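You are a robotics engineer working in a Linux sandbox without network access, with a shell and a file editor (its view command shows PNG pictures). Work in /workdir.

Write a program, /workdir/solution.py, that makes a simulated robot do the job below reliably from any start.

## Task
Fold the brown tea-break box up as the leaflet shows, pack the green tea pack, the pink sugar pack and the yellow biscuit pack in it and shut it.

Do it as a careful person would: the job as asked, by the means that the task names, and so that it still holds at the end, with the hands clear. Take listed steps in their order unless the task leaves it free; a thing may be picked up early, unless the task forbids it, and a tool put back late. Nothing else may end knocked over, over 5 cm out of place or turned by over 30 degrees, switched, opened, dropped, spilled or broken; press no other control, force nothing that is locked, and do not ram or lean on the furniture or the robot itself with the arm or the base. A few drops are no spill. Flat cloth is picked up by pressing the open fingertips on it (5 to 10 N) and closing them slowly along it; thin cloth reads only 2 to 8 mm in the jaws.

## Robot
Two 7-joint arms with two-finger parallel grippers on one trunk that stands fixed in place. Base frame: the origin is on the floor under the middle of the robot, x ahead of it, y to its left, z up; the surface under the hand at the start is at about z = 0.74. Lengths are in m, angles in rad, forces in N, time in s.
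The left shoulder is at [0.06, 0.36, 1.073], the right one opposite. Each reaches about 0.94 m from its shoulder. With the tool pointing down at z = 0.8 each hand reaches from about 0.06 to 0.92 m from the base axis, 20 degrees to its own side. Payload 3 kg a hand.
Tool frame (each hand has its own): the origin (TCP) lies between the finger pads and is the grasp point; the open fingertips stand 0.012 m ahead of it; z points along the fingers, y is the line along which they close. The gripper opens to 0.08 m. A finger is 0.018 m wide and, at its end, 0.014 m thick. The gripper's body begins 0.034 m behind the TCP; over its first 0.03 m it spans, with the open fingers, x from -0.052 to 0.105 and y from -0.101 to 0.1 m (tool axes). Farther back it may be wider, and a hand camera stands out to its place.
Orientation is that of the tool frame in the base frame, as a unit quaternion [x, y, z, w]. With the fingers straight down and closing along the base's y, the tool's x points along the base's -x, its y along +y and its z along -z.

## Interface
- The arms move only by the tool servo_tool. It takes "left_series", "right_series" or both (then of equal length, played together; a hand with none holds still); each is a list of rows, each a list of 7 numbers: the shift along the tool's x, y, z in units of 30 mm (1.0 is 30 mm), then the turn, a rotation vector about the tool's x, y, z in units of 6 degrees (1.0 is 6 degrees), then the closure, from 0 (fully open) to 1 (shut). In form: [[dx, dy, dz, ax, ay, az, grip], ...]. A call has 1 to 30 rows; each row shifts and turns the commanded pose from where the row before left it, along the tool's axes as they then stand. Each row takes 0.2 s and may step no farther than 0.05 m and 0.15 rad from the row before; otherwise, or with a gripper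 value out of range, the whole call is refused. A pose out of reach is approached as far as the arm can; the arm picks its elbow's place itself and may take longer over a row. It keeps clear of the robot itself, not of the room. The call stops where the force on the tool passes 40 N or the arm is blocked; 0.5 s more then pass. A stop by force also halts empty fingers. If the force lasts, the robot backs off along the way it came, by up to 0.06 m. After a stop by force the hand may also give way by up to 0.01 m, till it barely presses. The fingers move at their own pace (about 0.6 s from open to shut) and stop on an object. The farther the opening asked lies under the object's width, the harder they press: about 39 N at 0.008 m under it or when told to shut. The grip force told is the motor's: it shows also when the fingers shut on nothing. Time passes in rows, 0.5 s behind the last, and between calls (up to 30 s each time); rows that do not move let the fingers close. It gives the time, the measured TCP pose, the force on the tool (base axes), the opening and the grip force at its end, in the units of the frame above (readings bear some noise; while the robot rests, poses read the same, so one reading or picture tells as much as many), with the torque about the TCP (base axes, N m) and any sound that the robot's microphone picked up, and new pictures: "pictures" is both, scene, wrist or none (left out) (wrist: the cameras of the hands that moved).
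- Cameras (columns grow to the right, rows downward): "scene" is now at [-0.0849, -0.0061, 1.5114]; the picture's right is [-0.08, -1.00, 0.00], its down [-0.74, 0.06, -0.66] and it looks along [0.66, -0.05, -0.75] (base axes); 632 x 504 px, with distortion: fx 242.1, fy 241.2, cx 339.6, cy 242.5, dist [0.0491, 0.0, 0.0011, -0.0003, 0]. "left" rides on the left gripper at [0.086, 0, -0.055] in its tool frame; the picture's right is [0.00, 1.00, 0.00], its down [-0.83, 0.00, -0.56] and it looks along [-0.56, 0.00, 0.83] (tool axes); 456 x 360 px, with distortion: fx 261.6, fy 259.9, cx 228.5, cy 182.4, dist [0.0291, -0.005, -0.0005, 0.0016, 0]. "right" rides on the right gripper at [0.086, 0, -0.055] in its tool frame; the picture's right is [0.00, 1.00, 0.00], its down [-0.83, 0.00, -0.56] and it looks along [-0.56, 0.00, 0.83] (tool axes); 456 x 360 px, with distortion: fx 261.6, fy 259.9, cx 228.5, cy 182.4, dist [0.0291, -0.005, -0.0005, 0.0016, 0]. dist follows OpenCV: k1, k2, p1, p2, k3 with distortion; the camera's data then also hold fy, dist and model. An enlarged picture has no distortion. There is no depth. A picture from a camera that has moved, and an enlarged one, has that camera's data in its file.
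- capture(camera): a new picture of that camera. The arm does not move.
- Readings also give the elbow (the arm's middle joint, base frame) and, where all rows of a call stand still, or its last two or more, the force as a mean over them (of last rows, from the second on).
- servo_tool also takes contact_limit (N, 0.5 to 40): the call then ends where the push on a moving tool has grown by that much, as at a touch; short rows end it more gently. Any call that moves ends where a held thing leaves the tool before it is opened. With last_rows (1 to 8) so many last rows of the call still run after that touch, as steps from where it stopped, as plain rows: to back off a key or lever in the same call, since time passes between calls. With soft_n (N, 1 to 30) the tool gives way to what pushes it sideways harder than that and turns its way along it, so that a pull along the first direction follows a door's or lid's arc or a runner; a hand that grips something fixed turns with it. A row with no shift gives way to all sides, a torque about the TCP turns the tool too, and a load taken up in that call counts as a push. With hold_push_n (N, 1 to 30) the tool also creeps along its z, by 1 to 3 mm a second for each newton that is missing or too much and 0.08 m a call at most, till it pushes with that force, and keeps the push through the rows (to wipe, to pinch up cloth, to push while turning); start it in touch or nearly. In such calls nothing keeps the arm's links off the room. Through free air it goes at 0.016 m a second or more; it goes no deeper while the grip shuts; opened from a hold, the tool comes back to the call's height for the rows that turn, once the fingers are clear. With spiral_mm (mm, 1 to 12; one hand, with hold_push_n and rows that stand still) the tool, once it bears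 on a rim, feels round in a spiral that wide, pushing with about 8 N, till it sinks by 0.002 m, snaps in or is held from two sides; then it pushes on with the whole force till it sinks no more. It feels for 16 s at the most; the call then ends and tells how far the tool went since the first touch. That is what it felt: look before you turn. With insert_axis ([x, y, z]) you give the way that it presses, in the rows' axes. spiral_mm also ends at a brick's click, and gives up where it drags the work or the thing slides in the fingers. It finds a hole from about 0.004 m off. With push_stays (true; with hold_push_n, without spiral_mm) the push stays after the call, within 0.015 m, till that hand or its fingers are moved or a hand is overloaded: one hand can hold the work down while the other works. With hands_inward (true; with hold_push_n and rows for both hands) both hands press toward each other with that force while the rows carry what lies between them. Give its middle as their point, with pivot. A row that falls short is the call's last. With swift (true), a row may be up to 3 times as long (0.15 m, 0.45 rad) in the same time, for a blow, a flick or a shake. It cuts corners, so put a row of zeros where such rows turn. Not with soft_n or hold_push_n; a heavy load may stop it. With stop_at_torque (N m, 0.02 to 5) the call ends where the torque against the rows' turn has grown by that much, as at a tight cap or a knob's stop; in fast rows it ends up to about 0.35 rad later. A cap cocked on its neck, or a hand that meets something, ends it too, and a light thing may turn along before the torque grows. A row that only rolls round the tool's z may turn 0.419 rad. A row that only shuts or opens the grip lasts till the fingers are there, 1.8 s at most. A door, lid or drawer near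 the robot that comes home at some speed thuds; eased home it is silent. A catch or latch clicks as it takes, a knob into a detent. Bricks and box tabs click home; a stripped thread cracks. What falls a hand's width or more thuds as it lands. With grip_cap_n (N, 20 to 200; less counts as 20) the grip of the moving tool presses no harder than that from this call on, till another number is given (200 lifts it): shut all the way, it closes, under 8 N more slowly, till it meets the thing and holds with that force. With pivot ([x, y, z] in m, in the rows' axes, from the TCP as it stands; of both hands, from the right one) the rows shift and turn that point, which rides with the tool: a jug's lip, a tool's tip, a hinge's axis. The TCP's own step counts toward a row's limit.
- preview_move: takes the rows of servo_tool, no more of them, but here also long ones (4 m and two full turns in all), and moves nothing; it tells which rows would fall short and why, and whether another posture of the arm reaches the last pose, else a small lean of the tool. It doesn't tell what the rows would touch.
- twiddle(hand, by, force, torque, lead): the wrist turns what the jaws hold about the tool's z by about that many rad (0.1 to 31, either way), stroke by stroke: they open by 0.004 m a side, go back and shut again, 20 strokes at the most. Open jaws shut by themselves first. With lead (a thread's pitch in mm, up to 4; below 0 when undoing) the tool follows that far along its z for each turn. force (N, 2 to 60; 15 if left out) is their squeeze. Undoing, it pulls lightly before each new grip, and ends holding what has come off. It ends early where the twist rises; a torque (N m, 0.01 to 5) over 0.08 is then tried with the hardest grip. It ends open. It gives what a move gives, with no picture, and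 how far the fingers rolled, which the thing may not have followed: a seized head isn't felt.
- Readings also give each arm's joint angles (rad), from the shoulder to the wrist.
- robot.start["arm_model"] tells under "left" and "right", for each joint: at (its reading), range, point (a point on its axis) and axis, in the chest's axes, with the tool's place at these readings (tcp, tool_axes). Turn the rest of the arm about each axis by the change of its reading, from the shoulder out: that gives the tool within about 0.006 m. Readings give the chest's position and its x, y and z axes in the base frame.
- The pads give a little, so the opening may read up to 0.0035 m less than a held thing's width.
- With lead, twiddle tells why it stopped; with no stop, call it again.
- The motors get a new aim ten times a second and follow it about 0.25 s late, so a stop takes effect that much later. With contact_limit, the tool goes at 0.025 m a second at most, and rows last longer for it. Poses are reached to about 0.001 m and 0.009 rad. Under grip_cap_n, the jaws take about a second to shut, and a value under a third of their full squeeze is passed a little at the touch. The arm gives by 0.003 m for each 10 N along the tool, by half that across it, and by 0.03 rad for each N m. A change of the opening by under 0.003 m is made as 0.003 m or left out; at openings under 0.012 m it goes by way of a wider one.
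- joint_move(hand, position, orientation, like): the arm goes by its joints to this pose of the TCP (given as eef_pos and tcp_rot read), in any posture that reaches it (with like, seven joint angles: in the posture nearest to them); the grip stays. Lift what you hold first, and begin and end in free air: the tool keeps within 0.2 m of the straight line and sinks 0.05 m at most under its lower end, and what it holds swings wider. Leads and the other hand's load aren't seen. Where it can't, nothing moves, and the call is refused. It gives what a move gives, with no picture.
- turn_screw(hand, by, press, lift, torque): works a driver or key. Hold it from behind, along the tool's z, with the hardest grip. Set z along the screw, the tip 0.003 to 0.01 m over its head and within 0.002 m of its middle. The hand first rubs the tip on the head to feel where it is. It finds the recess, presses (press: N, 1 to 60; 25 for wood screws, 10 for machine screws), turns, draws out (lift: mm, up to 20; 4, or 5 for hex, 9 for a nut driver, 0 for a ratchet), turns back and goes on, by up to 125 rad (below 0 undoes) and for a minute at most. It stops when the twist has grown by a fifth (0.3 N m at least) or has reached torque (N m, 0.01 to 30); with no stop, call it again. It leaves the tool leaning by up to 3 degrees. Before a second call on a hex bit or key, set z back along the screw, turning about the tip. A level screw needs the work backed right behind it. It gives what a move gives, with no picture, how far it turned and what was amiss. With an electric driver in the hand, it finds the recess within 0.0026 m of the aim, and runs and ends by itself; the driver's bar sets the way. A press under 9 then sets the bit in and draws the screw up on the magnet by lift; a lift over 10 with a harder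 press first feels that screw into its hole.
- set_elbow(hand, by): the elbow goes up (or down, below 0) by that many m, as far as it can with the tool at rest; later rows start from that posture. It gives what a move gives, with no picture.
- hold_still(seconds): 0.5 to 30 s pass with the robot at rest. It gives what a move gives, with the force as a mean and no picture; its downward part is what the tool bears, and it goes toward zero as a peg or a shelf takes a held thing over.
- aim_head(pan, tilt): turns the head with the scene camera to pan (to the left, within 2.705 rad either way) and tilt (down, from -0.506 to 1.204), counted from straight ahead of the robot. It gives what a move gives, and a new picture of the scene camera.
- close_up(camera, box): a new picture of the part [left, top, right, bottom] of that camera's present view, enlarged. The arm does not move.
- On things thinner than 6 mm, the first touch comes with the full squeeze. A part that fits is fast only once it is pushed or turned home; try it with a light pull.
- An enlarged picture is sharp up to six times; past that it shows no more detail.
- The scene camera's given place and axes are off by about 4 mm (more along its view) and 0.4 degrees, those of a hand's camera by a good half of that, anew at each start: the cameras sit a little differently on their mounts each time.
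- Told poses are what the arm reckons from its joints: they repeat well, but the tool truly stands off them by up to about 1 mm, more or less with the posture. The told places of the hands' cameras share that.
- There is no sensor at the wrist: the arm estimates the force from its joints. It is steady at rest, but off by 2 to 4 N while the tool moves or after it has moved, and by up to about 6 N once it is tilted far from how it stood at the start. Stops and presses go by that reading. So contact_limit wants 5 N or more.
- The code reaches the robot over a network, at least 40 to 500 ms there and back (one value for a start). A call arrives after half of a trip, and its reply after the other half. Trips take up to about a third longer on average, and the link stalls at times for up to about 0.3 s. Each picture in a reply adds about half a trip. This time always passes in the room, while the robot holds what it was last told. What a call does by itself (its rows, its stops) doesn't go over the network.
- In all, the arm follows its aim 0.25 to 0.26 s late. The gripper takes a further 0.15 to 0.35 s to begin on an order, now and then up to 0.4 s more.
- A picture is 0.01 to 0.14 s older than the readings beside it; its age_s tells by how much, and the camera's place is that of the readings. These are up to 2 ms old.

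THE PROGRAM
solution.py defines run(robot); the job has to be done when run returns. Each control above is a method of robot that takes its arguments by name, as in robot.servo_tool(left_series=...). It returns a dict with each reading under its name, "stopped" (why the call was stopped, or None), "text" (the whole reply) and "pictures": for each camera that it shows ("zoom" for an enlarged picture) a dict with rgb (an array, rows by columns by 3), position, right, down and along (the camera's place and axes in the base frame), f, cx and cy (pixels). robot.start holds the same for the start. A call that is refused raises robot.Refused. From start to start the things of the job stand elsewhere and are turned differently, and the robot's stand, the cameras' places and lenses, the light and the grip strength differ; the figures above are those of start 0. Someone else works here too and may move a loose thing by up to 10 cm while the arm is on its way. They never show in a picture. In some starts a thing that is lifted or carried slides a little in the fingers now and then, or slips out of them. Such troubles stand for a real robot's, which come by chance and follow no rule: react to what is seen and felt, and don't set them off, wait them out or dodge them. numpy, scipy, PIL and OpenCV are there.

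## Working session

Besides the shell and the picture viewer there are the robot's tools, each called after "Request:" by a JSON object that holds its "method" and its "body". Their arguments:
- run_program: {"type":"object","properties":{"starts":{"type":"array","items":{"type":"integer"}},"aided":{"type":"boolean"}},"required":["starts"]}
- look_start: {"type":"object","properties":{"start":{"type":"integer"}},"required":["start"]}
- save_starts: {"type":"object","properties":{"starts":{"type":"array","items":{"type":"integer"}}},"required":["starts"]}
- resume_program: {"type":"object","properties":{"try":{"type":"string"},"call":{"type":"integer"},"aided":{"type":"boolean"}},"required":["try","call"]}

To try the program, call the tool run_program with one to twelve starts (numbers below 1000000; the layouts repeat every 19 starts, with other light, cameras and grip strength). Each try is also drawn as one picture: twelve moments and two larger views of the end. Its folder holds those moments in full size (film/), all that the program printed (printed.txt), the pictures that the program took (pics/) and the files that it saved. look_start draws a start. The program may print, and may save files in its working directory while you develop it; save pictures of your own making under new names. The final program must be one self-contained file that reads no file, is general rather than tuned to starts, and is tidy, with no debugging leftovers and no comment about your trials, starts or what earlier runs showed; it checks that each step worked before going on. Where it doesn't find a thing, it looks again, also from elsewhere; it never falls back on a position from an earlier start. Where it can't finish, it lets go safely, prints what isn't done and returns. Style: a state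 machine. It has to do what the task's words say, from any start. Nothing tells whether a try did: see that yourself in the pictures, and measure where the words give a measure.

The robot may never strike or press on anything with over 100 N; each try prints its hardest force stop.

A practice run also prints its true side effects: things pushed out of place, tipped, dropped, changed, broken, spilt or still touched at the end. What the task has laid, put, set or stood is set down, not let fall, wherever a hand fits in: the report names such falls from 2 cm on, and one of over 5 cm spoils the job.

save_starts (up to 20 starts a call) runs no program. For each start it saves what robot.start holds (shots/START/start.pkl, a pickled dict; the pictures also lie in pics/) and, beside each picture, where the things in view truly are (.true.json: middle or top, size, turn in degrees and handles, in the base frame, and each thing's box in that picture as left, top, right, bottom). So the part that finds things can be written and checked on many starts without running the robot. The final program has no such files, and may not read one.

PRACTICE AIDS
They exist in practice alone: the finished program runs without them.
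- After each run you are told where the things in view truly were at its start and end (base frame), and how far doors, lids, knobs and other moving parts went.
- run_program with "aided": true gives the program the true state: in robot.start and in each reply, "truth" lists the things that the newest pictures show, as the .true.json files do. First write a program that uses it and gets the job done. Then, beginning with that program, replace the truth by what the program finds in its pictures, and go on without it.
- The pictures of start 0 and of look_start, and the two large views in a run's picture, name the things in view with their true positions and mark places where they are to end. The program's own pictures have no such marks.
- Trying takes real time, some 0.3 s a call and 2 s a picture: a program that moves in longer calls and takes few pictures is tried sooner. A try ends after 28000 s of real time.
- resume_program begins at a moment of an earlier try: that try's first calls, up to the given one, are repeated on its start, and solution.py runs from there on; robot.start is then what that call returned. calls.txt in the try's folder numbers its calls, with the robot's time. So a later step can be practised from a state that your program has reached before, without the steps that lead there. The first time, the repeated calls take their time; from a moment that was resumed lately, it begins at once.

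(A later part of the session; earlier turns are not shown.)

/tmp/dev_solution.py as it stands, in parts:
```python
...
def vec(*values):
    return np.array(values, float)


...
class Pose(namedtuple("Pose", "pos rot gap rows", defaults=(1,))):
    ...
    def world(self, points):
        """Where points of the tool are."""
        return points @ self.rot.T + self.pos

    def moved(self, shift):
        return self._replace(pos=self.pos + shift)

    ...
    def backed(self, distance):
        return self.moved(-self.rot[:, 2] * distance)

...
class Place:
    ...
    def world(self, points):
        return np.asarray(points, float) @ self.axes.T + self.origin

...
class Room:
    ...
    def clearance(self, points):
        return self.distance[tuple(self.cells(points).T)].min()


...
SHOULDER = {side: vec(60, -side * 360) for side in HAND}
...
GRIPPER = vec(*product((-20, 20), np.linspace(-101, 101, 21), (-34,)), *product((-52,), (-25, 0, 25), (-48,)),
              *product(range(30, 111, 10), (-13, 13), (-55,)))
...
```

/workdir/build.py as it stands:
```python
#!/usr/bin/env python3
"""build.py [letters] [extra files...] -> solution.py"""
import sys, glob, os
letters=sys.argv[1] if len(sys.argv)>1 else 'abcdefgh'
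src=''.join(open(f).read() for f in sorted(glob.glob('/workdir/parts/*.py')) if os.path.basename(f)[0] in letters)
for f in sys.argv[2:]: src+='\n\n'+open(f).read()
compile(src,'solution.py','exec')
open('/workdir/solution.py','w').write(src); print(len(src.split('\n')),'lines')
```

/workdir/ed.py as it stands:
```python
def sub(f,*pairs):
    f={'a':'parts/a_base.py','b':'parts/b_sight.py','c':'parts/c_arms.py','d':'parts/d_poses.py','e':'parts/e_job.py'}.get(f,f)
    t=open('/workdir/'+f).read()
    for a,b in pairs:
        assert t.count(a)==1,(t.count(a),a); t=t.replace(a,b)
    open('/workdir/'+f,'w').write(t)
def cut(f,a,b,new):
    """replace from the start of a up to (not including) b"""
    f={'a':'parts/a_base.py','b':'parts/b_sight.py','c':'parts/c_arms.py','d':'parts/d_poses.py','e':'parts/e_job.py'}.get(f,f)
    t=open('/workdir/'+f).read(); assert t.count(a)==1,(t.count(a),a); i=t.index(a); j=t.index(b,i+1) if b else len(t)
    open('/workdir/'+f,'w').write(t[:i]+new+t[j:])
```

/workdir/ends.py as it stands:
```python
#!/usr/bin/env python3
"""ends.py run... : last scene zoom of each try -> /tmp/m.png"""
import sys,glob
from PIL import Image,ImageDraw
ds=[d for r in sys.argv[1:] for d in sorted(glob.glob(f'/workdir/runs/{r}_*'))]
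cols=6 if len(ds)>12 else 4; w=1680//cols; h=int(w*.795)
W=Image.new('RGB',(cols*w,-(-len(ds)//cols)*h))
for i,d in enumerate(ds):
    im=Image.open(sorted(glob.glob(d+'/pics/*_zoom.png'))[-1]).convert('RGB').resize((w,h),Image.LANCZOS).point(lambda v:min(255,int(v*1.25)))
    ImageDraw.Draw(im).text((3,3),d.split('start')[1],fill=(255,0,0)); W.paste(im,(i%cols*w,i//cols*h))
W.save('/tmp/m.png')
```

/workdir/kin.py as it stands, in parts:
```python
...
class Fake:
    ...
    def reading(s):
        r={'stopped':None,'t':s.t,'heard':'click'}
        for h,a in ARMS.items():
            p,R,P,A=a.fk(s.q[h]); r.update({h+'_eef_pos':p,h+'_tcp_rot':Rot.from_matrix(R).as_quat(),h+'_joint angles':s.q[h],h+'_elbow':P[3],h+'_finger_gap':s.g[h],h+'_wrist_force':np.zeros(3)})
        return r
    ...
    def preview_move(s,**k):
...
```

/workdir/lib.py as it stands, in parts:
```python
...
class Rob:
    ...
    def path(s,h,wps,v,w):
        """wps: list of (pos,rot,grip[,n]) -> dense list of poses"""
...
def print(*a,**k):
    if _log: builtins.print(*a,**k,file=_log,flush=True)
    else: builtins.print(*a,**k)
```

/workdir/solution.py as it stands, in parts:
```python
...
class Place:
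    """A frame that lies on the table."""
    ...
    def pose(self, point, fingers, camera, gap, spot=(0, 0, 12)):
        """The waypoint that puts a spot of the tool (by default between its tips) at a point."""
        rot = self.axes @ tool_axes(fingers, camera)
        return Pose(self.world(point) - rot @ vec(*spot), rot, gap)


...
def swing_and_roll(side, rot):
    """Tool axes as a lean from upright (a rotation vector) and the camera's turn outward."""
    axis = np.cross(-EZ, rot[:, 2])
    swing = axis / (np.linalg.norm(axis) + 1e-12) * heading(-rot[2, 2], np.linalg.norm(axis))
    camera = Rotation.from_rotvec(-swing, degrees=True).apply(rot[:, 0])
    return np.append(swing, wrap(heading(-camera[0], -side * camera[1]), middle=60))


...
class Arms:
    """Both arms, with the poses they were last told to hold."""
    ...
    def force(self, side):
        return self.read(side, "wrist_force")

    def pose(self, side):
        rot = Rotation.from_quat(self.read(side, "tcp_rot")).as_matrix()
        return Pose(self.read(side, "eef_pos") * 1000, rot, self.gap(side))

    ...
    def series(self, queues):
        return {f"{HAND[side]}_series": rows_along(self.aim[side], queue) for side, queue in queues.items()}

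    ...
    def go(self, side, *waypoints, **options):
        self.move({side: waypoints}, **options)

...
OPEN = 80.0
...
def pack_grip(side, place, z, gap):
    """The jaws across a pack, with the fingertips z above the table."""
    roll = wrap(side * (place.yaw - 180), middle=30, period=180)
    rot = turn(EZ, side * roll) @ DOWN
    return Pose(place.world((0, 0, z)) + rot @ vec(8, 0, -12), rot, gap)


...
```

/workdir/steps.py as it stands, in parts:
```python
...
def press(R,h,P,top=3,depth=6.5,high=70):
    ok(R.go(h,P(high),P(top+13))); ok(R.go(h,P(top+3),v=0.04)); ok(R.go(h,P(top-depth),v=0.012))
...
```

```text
truly, at the end (base frame, m): brown tea-break box middle [0.524, 0.002, 0.741], turned -90.0 degrees; thumb nut middle [0.575, 0.42, 0.747], turned -90.0 degrees; thumb nut middle [0.575, 0.5, 0.747], turned -90.0 degrees; cup sign middle [0.666, 0.415, 0.795], turned -90.0 degrees; strainer middle [0.665, 0.515, 0.752], turned -90.0 degrees; brown tea-break box left wall top middle [0.524, 0.102, 0.805], turned to 82.8 degrees (shut 90.0, open 0.0); brown tea-break box right wall top middle [0.524, -0.099, 0.805], turned to 81.2 degrees (shut 90.0, open 0.0); brown tea-break box left outer wall middle [0.524, 0.105, 0.773], turned to 89.6 degrees (shut 90.0, open 0.0); drain funnel middle [0.765, 0.415, 0.778], turned -90.0 degrees; brown tea-break box right outer wall middle [0.524, -0.102, 0.773], turned to 89.6 degrees (shut 90.0, open 0.0); brown tea-break box left inner wall middle [0.524, 0.098, 0.774], turned to 96.5 degrees (shut 90.0, open 0.0); brown tea-break box left lid wing middle [0.525, 0.094, 0.779], turned to 89.1 degrees (shut 90.0, open 0.0); brown tea-break box right inner wall middle [0.524, -0.095, 0.775], turned to 98.1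 degrees (shut 90.0, open 0.0); brown tea-break box right lid wing middle [0.525, -0.091, 0.779], turned to 89.1 degrees (shut 90.0, open 0.0); top plate middle [0.595, 0.75, 0.761], turned -90.0 degrees; brown tea-break box lid middle [0.525, 0.002, 0.802], turned to 91.3 degrees (shut 90.0, open 0.0)
truly, parts that move: brown tea-break box right outer wall turns from 90 (shut) to 0 (open) degrees: -0 at the start, -1.1 to 90.4 on the way, 89.6 at the end; brown tea-break box right wall top turns from 90 (shut) to 0 (open) degrees: 0 at the start, 0 to 98.1 on the way, 81.2 at the end; brown tea-break box right inner wall turns from 90 (shut) to 0 (open) degrees: 0 at the start, 0 to 109.1 on the way, 98.1 at the end; brown tea-break box right front ear turns from 90 (shut) to 0 (open) degrees: -0 at the start, -0 to 149.2 on the way, 89.5 at the end; brown tea-break box right back ear turns from 90 (shut) to 0 (open) degrees: 0 at the start, -73.6 to 143.8 on the way, 89.5 at the end; brown tea-break box left back ear turns from 90 (shut) to 0 (open) degrees: 0 at the start, -73.6 to 147.6 on the way, 89.5 at the end; brown tea-break box left lid wing turns from 90 (shut) to 0 (open) degrees: 0 at the start, 0 to 142.5 on the way, 89.1 at the end; brown tea-break box front wall turns from 90 (shut) to 0 (open) degrees: 0 at the start, 0 to 119.8 on the way, 89.4 at the end
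Trying to lay the three packs in the box: the pink pack was moved.
The box is folded, packed and shut.

start 174: the program ran to its end; ended at 864 s after 458 calls; force stops 1, the hardest at 40 N; side effects: none; picture: runs/122_start174/film.png
truly, at the start (base frame, m): brown tea-break box middle [0.419, -0.13, 0.741], turned -73.0 degrees; green tea pack middle [0.444, 0.196, 0.749], turned -1.0 degrees; brown tea-break box inside top [0.423, -0.129, 0.743], turned -73.0 degrees; pink sugar pack middle [0.538, -0.447, 0.748], turned 158.0 degrees; yellow biscuit pack middle [0.374, -0.449, 0.749], turned 27.0 degrees; brown tea-break box right inner wall middle [0.477, -0.325, 0.741], turned to 0.0 degrees (shut 90.0, open 0.0); brown tea-break box right wall top middle [0.467, -0.293, 0.741], turned to 0.0 degrees (shut 90.0, open 0.0); brown tea-break box right outer wall middle [0.457, -0.259, 0.741], turned to -0.0 degrees (shut 90.0, open 0.0); brown tea-break box right front ear middle [0.369, -0.276, 0.741], turned to -0.0 degrees (shut 90.0, open 0.0); brown tea-break box right back ear middle [0.54, -0.225, 0.741], turned to 0.0 degrees (shut 90.0, open 0.0); brown tea-break box lid middle [0.591, -0.079, 0.741], turned to -0.0 degrees (shut 90.0, open 0.0); brown tea-break box left lid wing middle [0.559, 0.032, 0.741], turned to 0.0 degrees (shut 90.0, open 0.0); brown tea-break box tuck flap middle [0.673, -0.054, 0.741], turned to -0.0 degrees (shut 90.0, open 0.0); brown tea-break box back wall middle [0.506, -0.104, 0.741], turned to -0.0 degrees (shut 90.0, open 0.0); brown tea-break box left back ear middle [0.468, 0.017, 0.741], turned to 0.0 degrees (shut 90.0, open 0.0); brown tea-break box right lid wing middle [0.624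, -0.189, 0.741], turned to 0.0 degrees (shut 90.0, open 0.0)
truly, at the end (base frame, m): brown tea-break box middle [0.51, 0.001, 0.741], turned -91.0 degrees; thumb nut middle [0.525, 0.42, 0.747], turned -90.0 degrees; cup sign middle [0.616, 0.415, 0.795], turned -90.0 degrees; thumb nut middle [0.525, 0.5, 0.747], turned -90.0 degrees; strainer middle [0.615, 0.515, 0.752], turned -90.0 degrees; drain funnel middle [0.715, 0.415, 0.778], turned -90.0 degrees; drain bottle middle [0.715, 0.515, 0.8], turned -90.0 degrees; brown tea-break box left wall top middle [0.511, 0.101, 0.805], turned to 83.2 degrees (shut 90.0, open 0.0); brown tea-break box right wall top middle [0.509, -0.099, 0.805], turned to 81.4 degrees (shut 90.0, open 0.0); brown tea-break box left front ear middle [0.478, 0.102, 0.772], turned to 89.5 degrees (shut 90.0, open 0.0); brown tea-break box left outer wall middle [0.511, 0.105, 0.773], turned to 89.6 degrees (shut 90.0, open 0.0); brown tea-break box right front ear middle [0.476, -0.099, 0.772], turned to 89.5 degrees (shut 90.0, open 0.0); brown tea-break box right outer wall middle [0.509, -0.102, 0.773], turned to 89.6 degrees (shut 90.0, open 0.0); brown tea-break box left inner wall middle [0.511, 0.098, 0.774], turned to 96.1 degrees (shut 90.0, open 0.0); brown tea-break box left lid wing middle [0.511, 0.094, 0.779], turned to 89.1 degrees (shut 90.0, open 0.0); brown tea-break box right inner wall middle [0.509, -0.095, 0.775], turned to 97.9 degrees (shut 90.0, open 0.0)
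truly, parts that move: brown tea-break box right inner wall turns from 90 (shut) to 0 (open) degrees: 0 at the start, 0 to 109.8 on the way, 97.9 at the end; brown tea-break box right wall top turns from 90 (shut) to 0 (open) degrees: 0 at the start, 0 to 98.3 on the way, 81.4 at the end; brown tea-break box right outer wall turns from 90 (shut) to 0 (open) degrees: -0 at the start, -1.6 to 90.4 on the way, 89.6 at the end; brown tea-break box right front ear turns from 90 (shut) to 0 (open) degrees: -0 at the start, -0 to 149.9 on the way, 89.5 at the end; brown tea-break box right back ear turns from 90 (shut) to 0 (open) degrees: 0 at the start, -68.9 to 148.2 on the way, 89.5 at the end; brown tea-break box lid turns from 90 (shut) to 0 (open) degrees: -0 at the start, -27.7 to 91.4 on the way, 91.4 at the end; brown tea-break box left lid wing turns from 90 (shut) to 0 (open) degrees: 0 at the start, 0 to 140.6 on the way, 89.1 at the end; brown tea-break box tuck flap turns from 90 (shut) to 0 (open) degrees: -0 at the start, -2.6 to 117.5 on the way, 88.2 at the end
Trying to shut the lid: stopped in row 3 (right hand): the held thing left the tool; the commanded pose is now the measured one.
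The box is folded, packed and shut.
```

```bash
cd /workdir
./ends.py 122
```

```text
(no output)
```

View /tmp/m.png

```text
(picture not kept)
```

```bash
cd /workdir && sed -n 12,50p runs/122_start166/calls.txt | tr '\n' ';'; echo; echo; tail -45 runs/122_start166/calls.txt | tr '\n' ';'; echo; grep -n "def pack_grip" -A75 parts/d_poses.py; grep -n "PARKED\|def parked" -A2 parts/d_poses.py | head -20
```

```text
12 18.3 s servo_tool;13 22.8 s joint_move;14 27.1 s joint_move;15 27.5 s close_up;16 30.1 s close_up;17 33.4 s servo_tool;18 33.7 s capture;19 35.1 s servo_tool;20 37.0 s servo_tool;21 39.7 s servo_tool;22 40.9 s servo_tool;23 42.7 s joint_move;24 43.2 s close_up;25 47.0 s servo_tool;26 47.4 s capture;27 48.7 s servo_tool;28 51.5 s servo_tool;29 52.7 s servo_tool;30 55.7 s joint_move;31 56.0 s close_up;32 57.1 s preview_move;33 61.1 s servo_tool;34 61.5 s close_up;35 62.0 s capture;36 62.5 s capture;37 64.2 s servo_tool;38 65.5 s servo_tool;39 67.3 s servo_tool;40 68.5 s servo_tool;41 69.8 s servo_tool;42 71.0 s servo_tool;43 72.7 s servo_tool;44 74.3 s servo_tool;45 75.3 s servo_tool;46 76.4 s servo_tool;47 77.4 s servo_tool;48 78.8 s servo_tool;49 80.6 s servo_tool;50 82.3 s servo_tool;

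271 554.2 s servo_tool;272 555.5 s servo_tool;273 558.5 s servo_tool;274 559.9 s servo_tool;275 562.4 s joint_move;276 562.7 s close_up;277 563.3 s close_up;278 567.3 s servo_tool;279 567.7 s capture;280 569.3 s servo_tool;281 572.1 s servo_tool;282 573.1 s servo_tool;283 576.0 s joint_move;284 576.3 s close_up;285 576.9 s close_up;286 581.0 s servo_tool;287 581.3 s capture;288 582.7 s servo_tool;289 585.4 s servo_tool;290 586.6 s servo_tool;291 589.3 s joint_move;292 589.6 s close_up;293 590.2 s close_up;294 594.2 s servo_tool;295 594.5 s capture;296 595.8 s servo_tool;297 598.6 s servo_tool;298 599.8 s servo_tool;299 602.8 s joint_move;300 603.1 s close_up;301 603.7 s close_up;302 607.6 s servo_tool;303 608.0 s capture;304 609.3 s servo_tool;305 612.8 s servo_tool;306 614.1 s servo_tool;307 616.9 s joint_move;308 617.2 s close_up;309 617.8 s close_up;310 621.8 s servo_tool;311 622.1 s capture;312 623.4 s servo_tool;313 627.0 s servo_tool;314 628.2 s servo_tool;315 631.1 s joint_move;
168:def pack_grip(side, place, z, gap):
169-    """The jaws across a pack, with the fingertips z above the table."""
170-    roll = wrap(side * (place.yaw - 180), middle=30, period=180)
171-    rot = turn(EZ, side * roll) @ DOWN
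172-    return Pose(place.world((0, 0, z)) + rot @ vec(8, 0, -12), rot, gap)
173-
174-
175-def can_grip(grip, tall, low, margin):
176-    """Whether the gripper's body is clear of what is tall, and its open fingertips of what is low."""
177-    tips = vec(*product((-9, 9), (-54, -40, 40, 54), (12,)))
178-    return min(tall.clearance(grip.world(GRIPPER)), low.clearance(grip.world(tips))) > margin
179-
180-
181-def sliding_stroke(side, name, place, tall, low, floor):
182-    """For a pack that cannot be gripped where it is: a pose on its top, and a shift that frees it."""
183-    points, grip = pack_points(name, place), pack_grip(side, place, 0, OPEN)
184-    if can_grip(grip, tall, low, 5):
185-        return None
186-    presses = [Place(*place.origin[:2], side * roll, place.origin[2])
187-               .pose((0, 0, PACKS[name][2]), leaning(-EX, lean), -EX, 20, (9, 0, 12))
188-               for lean, roll in product((2, 22), (0, 45, 90, -45, -90, 135, 180))]
189-    for distance, angle in product(range(30, 151, 20), range(0, 360, 30)):
190-        path = np.outer(range(0, distance + 1, 10), (cos(angle), sin(angle), 0))
191-        if (can_grip(grip.moved(path[-1]), tall, low, 22)
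192-                and floor.clearance(np.vstack(path[2:, None] + points)) > 4):
193-            rooms = [min(tall.clearance(np.vstack(path[:, None] + press.world(GRIPPER))), 20) for press in presses]
194-            if max(rooms) > 5:
195-                return presses[np.argmax(rooms)], path[-1]
196-    return None
197-
198-
199-def drag_places(start, goal, farthest=np.inf, shape=None):
200-    """Places that lead the box from one to another, turning about the blank's middle.
201-
202-    A flat shape is drawn back wherever it would reach past x = farthest.
203-    """
204-    swing, middle = wrap(goal.yaw - start.yaw), vec(0, 50, 0)
205-    a, b = start.world(middle), goal.world(middle)
206-    places = []
207-    for share in np.linspace(0, 1, 2 + int(max(abs(swing) / 10, np.linalg.norm(b - a) / 40))):
208-        yaw = start.yaw + swing * share
209-        x, y, z = a + (b - a) * share - turn(EZ, yaw) @ middle
210-        if shape and share:
211-            outlines = panel_outlines(dict(shape, x=x, y=y, yaw=yaw))
212-            x -= max(np.concatenate(outlines)[:, 0].max() - farthest, 0)
213-        places.append(Place(x, y, yaw, z))
214-    return places
215-
216-
217-def lifting_options(box):
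218-    """Ways to pin the blank with one hand and lift its front edge with the other, likeliest first."""
219-    options = []
220-    for side, x, camera, (pin_camera, lean) in product(HAND, (-45, 45), (-1, 1), ((-1, 32), (1, 16), (1, 4))):
221-        grip, pin = Grip(side, x, camera, 0), Pin(-20 * np.sign(x), pin_camera, lean)
222-        lifter, holder = at_front_edge(box, grip, 20, 0, 20).backed(200), on_back_wall(box, pin, 0).backed(200)
223-        rolls = vec(swing_and_roll(side, lifter.rot)[3], swing_and_roll(-side, holder.rot)[3])
224-        apart = side * (holder.pos[1] - lifter.pos[1])
225-        cramped = sum(max(390 - np.linalg.norm(pose.pos[:2] - SHOULDER[hand]), 0)
226-                      for hand, pose in ((side, lifter), (-side, holder)))
227-        if np.all(abs(rolls - 60) < 135):
228-            options.append((apart + 3 * lean - 2 * cramped - 0.4 * abs(rolls - 60).sum(), grip, pin))
229-    return [option[1:] for option in sorted(options, reverse=True)]
230-
231-
232-def lifting_stages(box, grip, pin):
233-    """The poses that decide whether the arms can raise the front wall this way."""
234-    side, holding = grip.side, on_back_wall(box, pin, 0)
235-    return [{side: at_front_edge(box, grip, 0, -6, 3).raised(70), -side: holding.raised(70)},
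236-            {side: at_front_edge(box, grip, 0, -6, 3), -side: holding},
237-            {side: at_front_edge(box, grip, 7.5, 2, 2.6, rock=26)},
238-            {side: at_front_edge(box, grip, 12, 2, 8)},
239-            {side: at_front_edge(box, grip, 28, 2, 22, 7)},
240-            {side: at_front_edge(box, grip, 39, 3, 22, 25)},
241-            {side: at_front_edge(box, grip, 39, 6, 22, 25, gap=0)},
242-            {-side: holding.raised(70)},
243-            {-side: parked(-side, box.origin[2])},
7:PARKED_JOINTS = {-1: (-0.45, -0.36, 0.36, 2.69, 0.18, 0.8, -0.23), 1: (-0.2, -0.34, 0.11, 2.69, 0.05, 0.79, -0.14)}
8-BASE_DEPTH, FRONT_REACH = 118.0, 180.4  # from the back crease to the front crease and to the front edge
9-
--
20:def parked(side, z):
21-    return Pose(vec(450, -side * 400, z + 240), DOWN, OPEN)
22-
```

```bash
cd /workdir && cat > /tmp/probe.py <<'E'
def run(robot):
    arms=Arms(robot); side=1
    print(arms.reading['right_joint angles'],arms.reading['right_elbow'],arms.pose(1).pos,swing_and_roll(1,arms.pose(1).rot))
    def pv(*poses):
        return robot.preview_move(**arms.series({side:list(poses)}))['text']
    pl=Place(356,-361,-135,740)
    print(pv(pack_grip(1,pl,32,OPEN),pack_grip(1,pl,6,OPEN)))
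    arms.go(1,pack_grip(1,pl,65,OPEN))
    try: arms.go(1,pack_grip(1,pl,32,OPEN),speed=120)
    except Stopped as e: print(e,arms.reading['text'][:900])
    print(arms.reading['right_joint angles'],arms.reading['right_elbow'],arms.pose(1).pos,swing_and_roll(1,arms.pose(1).rot),arms.force(1))
    robot.capture(camera='scene')
E
./build.py abcde /tmp/probe.py
```

```text
1913 lines
```

Request:
{"method": "resume_program", "body": {"try": "122_start166", "call": 26}}

```text
start 166: the program ran to its end; ended at 51 s after 4 calls; force stops 0; side effects: none; picture: runs/123_start166/film.png
truly, at the start (base frame, m): brown tea-break box middle [0.418, 0.055, 0.741], turned -85.0 degrees; green tea pack middle [0.668, 0.28, 0.749], turned 6.0 degrees; brown tea-break box inside top [0.422, 0.055, 0.743], turned -85.0 degrees; pink sugar pack middle [0.383, -0.297, 0.748], turned -133.0 degrees; yellow biscuit pack middle [0.415, -0.468, 0.749], turned 91.0 degrees; brown tea-break box left back ear middle [0.496, 0.188, 0.741], turned to 0.0 degrees (shut 90.0, open 0.0); brown tea-break box left lid wing middle [0.588, 0.185, 0.741], turned to 0.0 degrees (shut 90.0, open 0.0); brown tea-break box left outer wall middle [0.407, 0.189, 0.741], turned to -0.0 degrees (shut 90.0, open 0.0); brown tea-break box back wall middle [0.509, 0.063, 0.741], turned to -0.0 degrees (shut 90.0, open 0.0); brown tea-break box lid middle [0.597, 0.07, 0.741], turned to -0.0 degrees (shut 90.0, open 0.0); brown tea-break box left wall top middle [0.404, 0.224, 0.741], turned to 0.0 degrees (shut 90.0, open 0.0); brown tea-break box left inner wall middle [0.401, 0.258, 0.741], turned to 0.0 degrees (shut 90.0, open 0.0); brown tea-break box tuck flap middle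 [0.682, 0.078, 0.741], turned to -0.0 degrees (shut 90.0, open 0.0); brown tea-break box left front ear middle [0.319, 0.173, 0.741], turned to -0.0 degrees (shut 90.0, open 0.0); cup sign middle [0.616, 0.465, 0.795], turned -90.0 degrees; brown tea-break box right inner wall middle [0.436, -0.148, 0.741], turned to 0.0 degrees (shut 90.0, open 0.0)
truly, at the end (base frame, m): brown tea-break box middle [0.418, 0.055, 0.741], turned -85.0 degrees; green tea pack middle [0.668, 0.28, 0.749], turned 6.0 degrees; brown tea-break box inside top [0.422, 0.055, 0.743], turned -85.0 degrees; pink sugar pack middle [0.356, -0.361, 0.748], turned -135.0 degrees; yellow biscuit pack middle [0.415, -0.468, 0.749], turned 91.0 degrees; brown tea-break box right inner wall middle [0.436, -0.148, 0.741], turned to 0.0 degrees (shut 90.0, open 0.0); thumb nut middle [0.525, 0.47, 0.747], turned -90.0 degrees; cup sign middle [0.616, 0.465, 0.795], turned -90.0 degrees; brown tea-break box right wall top middle [0.433, -0.114, 0.741], turned to 0.0 degrees (shut 90.0, open 0.0); brown tea-break box left inner wall middle [0.401, 0.258, 0.741], turned to 0.0 degrees (shut 90.0, open 0.0); thumb nut middle [0.525, 0.55, 0.747], turned -90.0 degrees; brown tea-break box right front ear middle [0.341, -0.078, 0.741], turned to -0.0 degrees (shut 90.0, open 0.0); brown tea-break box left wall top middle [0.404, 0.224, 0.741], turned to 0.0 degrees (shut 90.0, open 0.0); brown tea-break box right outer wall middle [0.43, -0.08, 0.741], turned to -0.0 degrees (shut 90.0, open 0.0); brown tea-break box left outer wall middle [0.407, 0.189, 0.741], turned to -0.0 degrees (shut 90.0, open 0.0); brown tea-break box left back ear middle [0.496, 0.188, 0.741], turned to 0.0 degrees (shut 90.0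, open 0.0)
truly, parts that move: brown tea-break box left back ear turns from 90 (shut) to 0 (open) degrees: 0 at the start, 0 to 0 on the way, 0 at the end; brown tea-break box left lid wing turns from 90 (shut) to 0 (open) degrees: 0 at the start, 0 to 0 on the way, 0 at the end; brown tea-break box left outer wall turns from 90 (shut) to 0 (open) degrees: -0 at the start, -0 to -0 on the way, -0 at the end; brown tea-break box back wall turns from 90 (shut) to 0 (open) degrees: -0 at the start, -0 to -0 on the way, -0 at the end; brown tea-break box lid turns from 90 (shut) to 0 (open) degrees: -0 at the start, -0 to -0 on the way, -0 at the end; brown tea-break box left wall top turns from 90 (shut) to 0 (open) degrees: 0 at the start, 0 to 0 on the way, 0 at the end; brown tea-break box left inner wall turns from 90 (shut) to 0 (open) degrees: 0 at the start, 0 to 0 on the way, 0 at the end; brown tea-break box tuck flap turns from 90 (shut) to 0 (open) degrees: -0 at the start, -0 to -0 on the way, -0 at the end
[0.822, -0.066, -0.956, 3.035, -0.342, 0.155, -0.59] [0.127, -0.3871, 1.391] [ 351.7 -366.4  816.9] [ 0.21133762  0.08870679 -0.         45.53945327]
right hand would fall short: row 1, 2 (row 1: joint 4 at its end (1 is at the shoulder); short by 0.029 m and 0.017 rad; another posture of the arm reaches the last pose)
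an arm fell short by 24 mm, 0 degrees t: 50.4
left_eef_pos: [0.4499, 0.3998, 0.9799]
left_tcp_rot: [0.0, 1.0, 0.0, 0.001]
left_wrist_force: [-0.8, -1.3, 0.4]
left_wrist_torque: [0.1, 0.05, 0.08]
left_finger_gap: 0.08
left_grip_force: 0.0
left_joint angles: [-0.457, -0.361, 0.368, 2.688, 0.18, 0.799, -0.237]
left_elbow: [0.0381, 0.3161, 1.396]
right_eef_pos: [0.3501, -0.3671, 0.8087]
right_tcp_rot: [-0.382, 0.924, 0.001, -0.001]
right_wrist_force: [-0.1, 0.0, 1.1]
right_wrist_torque: [0.0, 0.12, -0.09]
right_finger_gap: 0.08
right_grip_force: 0.2
right_joint angles: [1.491, -0.038, -1.621, 3.035, -0.33, 0.112, -0.586]
right_elbow: [0.141, -0.383, 1.389]
right hand out of reach, approached as far as the arm can: row 1 (row 1: joint 4 at its end (1 is at the shoulder); short by 0.008 m and 0.0 rad)
right joints allow a turn about the tool's z of: [2.618, 0.0]
chest position: [0.0002, -0.0001, 1.0733]
chest axes: [[1.0, 0.0, 0.0
[1.491, -0.038, -1.621, 3.035, -0.33, 0.112, -0.586] [0.141, -0.383, 1.389] [ 350.1 -367.1  808.7] [ 0.06212722  0.14970139 -0.         44.92235141] [-0.1  0.   1.1]
```

```bash
cd /workdir && grep -n "def parking_spot" -A28 parts/d_poses.py; grep -n "def leaning" -A6 parts/a_base.py; grep -n "^GRIPPER" -B1 -A4 parts/d_poses.py; grep -n "def pack_points" -A5 parts/*.py; grep -n "def barred_places" -A22 parts/b_sight.py; grep -n "    def pose" -A8 parts/a_base.py; sed -n 1,20p parts/d_poses.py
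```

```text
271:def parking_spot(name, place, passage, others, surround):
272-    """The nearest place on the same side of the table where a pack is out of the way, or None."""
273-    side, spots = 1 if place.origin[1] < 0 else -1, []
274-    for x, y, yaw in product(range(360, 800, 10), range(190, 460, 10), (0, 90, place.yaw)):
275-        spot = Place(x, -side * y, yaw, place.origin[2])
276-        spots.append((np.linalg.norm(spot.origin - place.origin) + abs(wrap(yaw - place.yaw, 0, 180)) / 2, spot))
277-    for _, spot in sorted(spots, key=lambda entry: entry[0]):
278-        points = pack_points(name, spot)
279-        way = np.linspace(place.origin, spot.origin - side * 55 * EY, 30)
280-        if (passage.clearance(points) > 16 and others.clearance(pack_points(name, spot, 32)) > 30
281-                and surround.clearance(np.vstack([points, way])) > 12):
282-            return spot
283-    return None
73:def leaning(toward, degrees):
74-    """The fingers' direction when the wrist leans toward a level direction."""
75-    return -toward * sin(degrees) - EZ * cos(degrees)
76-
77-
78-class Pose(namedtuple("Pose", "pos rot gap rows", defaults=(1,))):
79-    """A waypoint: the TCP, the tool's axes, the jaws' opening and the least number of rows."""
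10-# The outline of the gripper's body, counterweight and camera, in the tool's axes.
11:GRIPPER = vec(*product((-20, 20), np.linspace(-101, 101, 21), (-34,)), *product((-52,), (-25, 0, 25), (-48,)),
12-              *product(range(30, 111, 10), (-13, 13), (-55,)))
13-
14-# A grip on the front wall: the hand, the place along X, the camera's side, the lean toward it.
15-Grip = namedtuple("Grip", "side x camera lean reach", defaults=(46.5,))
parts/d_poses.py:264:def pack_points(name, place, fingers=0):
parts/d_poses.py-265-    """Points that cover a pack on the table and, if wanted, a strip for the fingers at each side."""
parts/d_poses.py-266-    length, width, _ = PACKS[name]
parts/d_poses.py-267-    points = [(x, y, 0) for x in np.linspace(-length, length, 9) / 2 for y in np.linspace(-width, width, 5) / 2]
parts/d_poses.py-268-    return place.world(points + [(x, y * (width / 2 + fingers), 0) for x in (-20, 0, 20) for y in (-1, 1)])
parts/d_poses.py-269-
302:def barred_places(view, z, surround, near):
303-    """Where the gripper's body may not go: well past the table's sides, and to what stands behind x = near."""
304-    light = cv2.GaussianBlur(view.from_above(view.light, np.arange(420, 720, 4), Room.YS, z), (0, 0), 1)
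305-    step = np.ma.median(np.ma.masked_invalid(np.gradient(light, axis=1)), axis=0).filled(0)
306-    right, left = Room.YS[np.argmax(step * (Room.YS < -400))], Room.YS[np.argmin(step * (Room.YS > 270))]
307-    behind = surround.taken * np.outer(Room.XS > near, (Room.YS > right + 25) & (Room.YS < left - 25))
308-    rows, columns = np.nonzero(behind)
309-    behind[rows, columns] = ~view.hides(np.column_stack([Room.XS[rows], Room.YS[columns], 0 * rows + z]), 25)
310-    behind = np.pad(np.maximum.accumulate(behind), ((10, 0), (0, 0)))[:-10]  # the leaflet leans back from its foot
311-    return behind | (Room.YS < right - 20) | (Room.YS > left + 38)
120:    def pose(self, point, fingers, camera, gap, spot=(0, 0, 12)):
121-        """The waypoint that puts a spot of the tool (by default between its tips) at a point."""
122-        rot = self.axes @ tool_axes(fingers, camera)
123-        return Pose(self.world(point) - rot @ vec(*spot), rot, gap)
124-
125-
126-# ------------------------------------------------------------------------------------ the things
127-
128-CARD = 3.0


# ------------------------------------------------------------------------------------ poses at the box

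OPEN = 80.0
# Reaching out from these postures, the left elbow swings clear of the right arm, which keeps off the wall.
PARKED_JOINTS = {-1: (-0.45, -0.36, 0.36, 2.69, 0.18, 0.8, -0.23), 1: (-0.2, -0.34, 0.11, 2.69, 0.05, 0.79, -0.14)}
BASE_DEPTH, FRONT_REACH = 118.0, 180.4  # from the back crease to the front crease and to the front edge

# The outline of the gripper's body, counterweight and camera, in the tool's axes.
GRIPPER = vec(*product((-20, 20), np.linspace(-101, 101, 21), (-34,)), *product((-52,), (-25, 0, 25), (-48,)),
              *product(range(30, 111, 10), (-13, 13), (-55,)))

# A grip on the front wall: the hand, the place along X, the camera's side, the lean toward it.
Grip = namedtuple("Grip", "side x camera lean reach", defaults=(46.5,))
# Two fingertips on the back wall: the place along X, the camera's side along Y, the lean toward Y.
Pin = namedtuple("Pin", "x camera lean")


def parked(side, z):
```

```bash
cd /workdir && cat packs_in.py; for s in 164 174; do ls runs/122_start$s/pics/*.png | tail -12 | xargs -n1 basename | tr '\n' ' '; echo; done; ls runs/115_start160/pics/*.png | tail -12 | xargs -n1 basename | tr '\n' ' '; cat mm.py
```

```text
#!/usr/bin/env python3
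"""packs_in.py prefix -> montage: last zoom before the lid is shut, and last zoom"""
import sys, glob, os
from PIL import Image, ImageDraw
ds=sorted(glob.glob(f'/workdir/runs/{sys.argv[1]}*'))
k=int(sys.argv[2]); w=400; h=320; cols=4
W=Image.new('RGB',(cols*w,((len(ds)+cols-1)//cols)*h))
for i,d in enumerate(ds):
    f=sorted(glob.glob(d+'/pics/*_zoom.png'))[k]
    im=Image.open(f).convert('RGB').resize((w,h),Image.LANCZOS)
    ImageDraw.Draw(im).text((3,3),os.path.basename(d)+' '+os.path.basename(f),fill=(255,255,0))
    W.paste(im,((i%cols)*w,(i//cols)*h))
W.save('/tmp/m.png')
441_zoom.png 443_zoom.png 444_left.png 465_zoom.png 466_left.png 467_right.png 471_zoom.png 473_zoom.png 474_left.png 494_zoom.png 495_left.png 496_right.png 
453_zoom.png 455_zoom.png 456_left.png 476_zoom.png 477_left.png 478_right.png 482_zoom.png 484_zoom.png 485_left.png 505_zoom.png 506_left.png 507_right.png 
448_zoom.png 450_zoom.png 451_left.png 472_zoom.png 473_left.png 474_right.png 478_zoom.png 480_zoom.png 481_left.png 502_zoom.png 503_left.png 504_right.png #!/usr/bin/env python3
"""mm.py rundir cols width name-prefixes... -> /tmp/m.png"""
import sys, glob, os
from PIL import Image, ImageDraw
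d=sorted(glob.glob(f'/workdir/runs/{sys.argv[1]}*'))[0]
cols,w=int(sys.argv[2]),int(sys.argv[3])
fs=[]
for a in sys.argv[4:]:
    fs+=sorted(glob.glob(f'{d}/{a}*.png')) if '/' in a else sorted(glob.glob(f'{d}/pics/{a}*.png'))
h=int(w*0.795); rows=(len(fs)+cols-1)//cols
W=Image.new('RGB',(cols*w,rows*h))
for i,f in enumerate(fs):
    im=Image.open(f).convert('RGB').resize((w,h),Image.LANCZOS)
    ImageDraw.Draw(im).text((3,3),os.path.basename(f)[:-4],fill=(255,255,0))
    W.paste(im,((i%cols)*w,(i//cols)*h))
W.save('/tmp/m.png'); print(len(fs),W.size)
```

```bash
cd /workdir && python3 - <<'E'
from ed import sub
sub('d',
('''def can_grip(grip, tall, low, margin):
    """Whether the gripper's body is clear of what is tall, and its open fingertips of what is low."""
    tips = vec(*product((-9, 9), (-54, -40, 40, 54), (12,)))
    return min(tall.clearance(grip.world(GRIPPER)), low.clearance(grip.world(tips))) > margin
''','''def leeway(side, pose, tall):
    """How far the gripper's body is from what is tall, and the arm from being folded up or stretched out."""
    reach = np.linalg.norm(pose.backed(200).pos[:2] - SHOULDER[side])
    return min(tall.clearance(pose.world(GRIPPER)), reach - 305, 775 - reach)


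def can_grip(side, grip, tall, low, margin):
    """Whether the hand has leeway, and its open fingertips are clear of what is low."""
    tips = vec(*product((-9, 9), (-54, -40, 40, 54), (12,)))
    return min(leeway(side, grip, tall), low.clearance(grip.world(tips))) > margin
'''),
('''    if can_grip(grip, tall, low, 5):''','''    if can_grip(side, grip, tall, low, 5):'''),
('''        if (can_grip(grip.moved(path[-1]), tall, low, 22)''','''        if (can_grip(side, grip.moved(path[-1]), tall, low, 22)'''),
('''            rooms = [min(tall.clearance(np.vstack(path[:, None] + press.world(GRIPPER))), 20) for press in presses]
''','''            rooms = [min(20, *(leeway(side, press.moved(shift), tall) for shift in path)) for press in presses]
'''),
('''range(360, 800, 10), range(190, 460, 10)''','''range(390, 800, 10), range(190, 460, 10)'''))
sub('e',('''        """Find a pack, and slide it into the open if it is hemmed in; gives the hand for it and its place."""''',
'''        """Find a pack, and slide it free if it is hemmed in or hard to reach; gives a hand and its place."""'''))
sub('c',('''            queues = {side: queue[count:] for side, queue in queues.items()}
''','''            queues = {side: queue[count:] for side, queue in queues.items()}
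            if stopped:
                queues = self.queues(queues, speed, spin)
'''))
from PIL import Image
fs=['122_start164/pics/466_left','122_start164/pics/467_right','122_start174/pics/477_left','122_start174/pics/478_right','115_start160/pics/473_left','115_start160/pics/474_right']
M=Image.new('RGB',(456*3,720))
for i,f in enumerate(fs): M.paste(Image.open(f'runs/{f}.png').convert('RGB'),(456*(i//2),360*(i%2)))
M.save('/tmp/m.png')
E
./build.py abcde
```

```text
1907 lines
```

View /tmp/m.png

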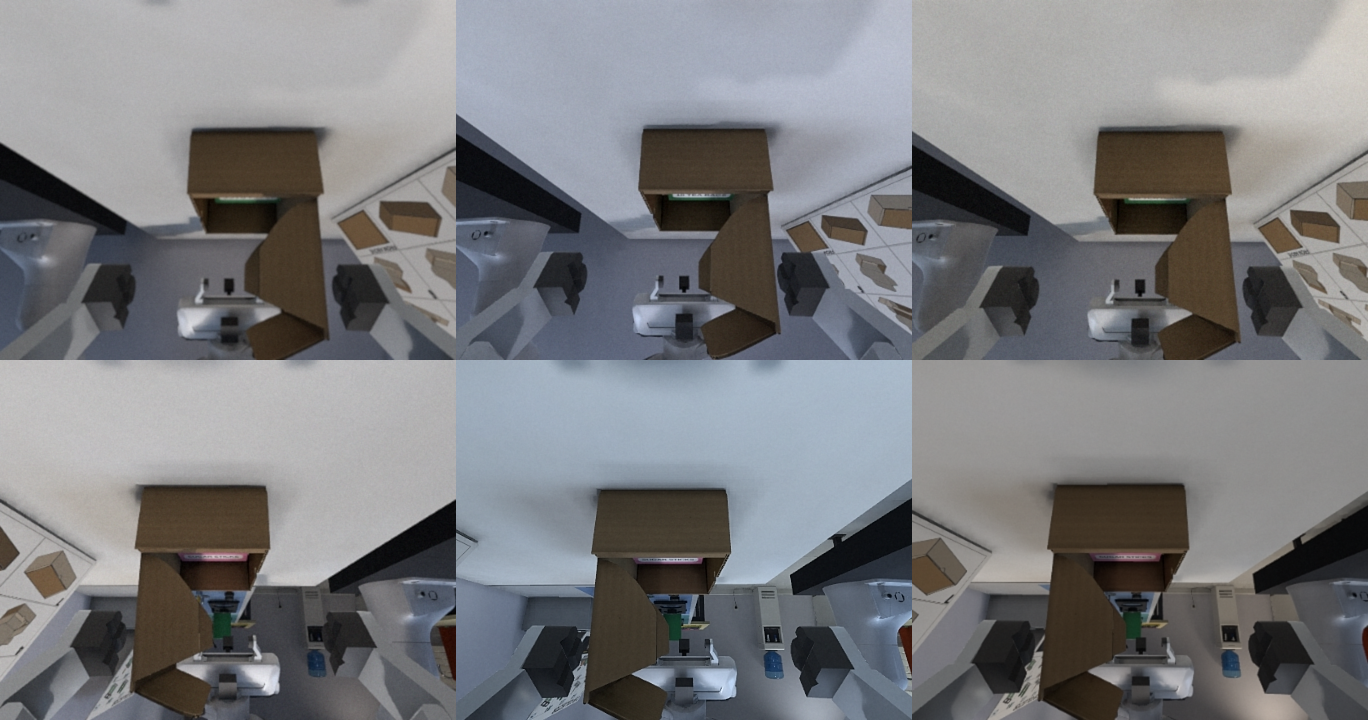

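```bash
cd /workdir && cat > /tmp/probe.py <<'E'
class W:
    def __init__(s,r):
        s.r=r; s.Refused=r.Refused; s.start={**r.start,**r.capture(camera='scene')}
    def __getattr__(s,n): return getattr(s.r,n)
_ss=sliding_stroke
def sliding_stroke(side,name,place,*rooms):
    s=_ss(side,name,place,*rooms)
    print(name,place.origin.round(),round(place.yaw),s and (swing_and_roll(side,s[0].rot).round(),s[1].round()))
    return s
_run=run
def run(robot): _run(W(robot))
E
./build.py abcde /tmp/probe.py
```

```text
1920 lines
```

Request:
{"method": "resume_program", "body": {"try": "122_start166", "call": 23}}

```text
start 166: the program ran to its end; ended at 918 s after 434 calls; force stops 2, the hardest at 40 N; side effects: none; picture: runs/124_start166/film.png
truly, at the start (base frame, m): brown tea-break box middle [0.418, 0.055, 0.741], turned -85.0 degrees; green tea pack middle [0.668, 0.28, 0.749], turned 6.0 degrees; brown tea-break box inside top [0.422, 0.055, 0.743], turned -85.0 degrees; pink sugar pack middle [0.383, -0.297, 0.748], turned -133.0 degrees; yellow biscuit pack middle [0.415, -0.468, 0.749], turned 91.0 degrees; brown tea-break box left back ear middle [0.496, 0.188, 0.741], turned to 0.0 degrees (shut 90.0, open 0.0); brown tea-break box left lid wing middle [0.588, 0.185, 0.741], turned to 0.0 degrees (shut 90.0, open 0.0); brown tea-break box left outer wall middle [0.407, 0.189, 0.741], turned to -0.0 degrees (shut 90.0, open 0.0); brown tea-break box back wall middle [0.509, 0.063, 0.741], turned to -0.0 degrees (shut 90.0, open 0.0); brown tea-break box lid middle [0.597, 0.07, 0.741], turned to -0.0 degrees (shut 90.0, open 0.0); brown tea-break box left wall top middle [0.404, 0.224, 0.741], turned to 0.0 degrees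 (shut 90.0, open 0.0); brown tea-break box left inner wall middle [0.401, 0.258, 0.741], turned to 0.0 degrees (shut 90.0, open 0.0); brown tea-break box tuck flap middle [0.682, 0.078, 0.741], turned to -0.0 degrees (shut 90.0, open 0.0); brown tea-break box left front ear middle [0.319, 0.173, 0.741], turned to -0.0 degrees (shut 90.0, open 0.0); cup sign middle [0.616, 0.465, 0.795], turned -90.0 degrees; brown tea-break box right inner wall middle [0.436, -0.148, 0.741], turned to 0.0 degrees (shut 90.0, open 0.0)
truly, at the end (base frame, m): brown tea-break box middle [0.519, 0.002, 0.741], turned -90.0 degrees; thumb nut middle [0.525, 0.47, 0.747], turned -90.0 degrees; cup sign middle [0.616, 0.465, 0.795], turned -90.0 degrees; thumb nut middle [0.525, 0.55, 0.747], turned -90.0 degrees; strainer middle [0.615, 0.565, 0.752], turned -90.0 degrees; drain funnel middle [0.715, 0.465, 0.778], turned -90.0 degrees; brown tea-break box left wall top middle [0.519, 0.102, 0.805], turned to 85.5 degrees (shut 90.0, open 0.0); brown tea-break box right wall top middle [0.519, -0.098, 0.805], turned to 83.0 degrees (shut 90.0, open 0.0); drain bottle middle [0.715, 0.565, 0.8], turned -90.0 degrees; brown tea-break box left outer wall middle [0.519, 0.105, 0.773], turned to 89.6 degrees (shut 90.0, open 0.0); brown tea-break box right outer wall middle [0.519, -0.102, 0.773], turned to 89.6 degrees (shut 90.0, open 0.0); brown tea-break box left inner wall middle [0.519, 0.098, 0.774], turned to 93.9 degrees (shut 90.0, open 0.0); brown tea-break box left lid wing middle [0.52, 0.094, 0.779], turned to 89.1 degrees (shut 90.0, open 0.0); brown tea-break box right inner wall middle [0.519, -0.095, 0.774], turned to 96.3 degrees (shut 90.0, open 0.0); brown tea-break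 box right lid wing middle [0.52, -0.091, 0.779], turned to 89.1 degrees (shut 90.0, open 0.0); brown tea-break box lid middle [0.52, 0.002, 0.802], turned to 91.3 degrees (shut 90.0, open 0.0)
truly, parts that move: brown tea-break box left back ear turns from 90 (shut) to 0 (open) degrees: 0 at the start, -74.1 to 149.2 on the way, 89.5 at the end; brown tea-break box left lid wing turns from 90 (shut) to 0 (open) degrees: 0 at the start, 0 to 143.7 on the way, 89.1 at the end; brown tea-break box left outer wall turns from 90 (shut) to 0 (open) degrees: -0 at the start, -1.5 to 90.4 on the way, 89.6 at the end; brown tea-break box back wall turns from 90 (shut) to 0 (open) degrees: -0 at the start, -0 to 161 on the way, 91 at the end; brown tea-break box lid turns from 90 (shut) to 0 (open) degrees: -0 at the start, -26 to 91.3 on the way, 91.3 at the end; brown tea-break box left wall top turns from 90 (shut) to 0 (open) degrees: 0 at the start, -0.6 to 97.9 on the way, 85.5 at the end; brown tea-break box left inner wall turns from 90 (shut) to 0 (open) degrees: 0 at the start, 0 to 103.6 on the way, 93.9 at the end; brown tea-break box tuck flap turns from 90 (shut) to 0 (open) degrees: -0 at the start, -1.3 to 119.9 on the way, 88.2 at the end
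pink [ 357. -361.  740.] 46 (array([ 16.,  16.,  -0., 135.]), array([43., 25.,  0.]))
pink [ 401. -336.  740.] 46 None
yellow [ 416. -468.  740.] 91 None
green [669. 281. 740.] 6 None
The box is folded, packed and shut.
```

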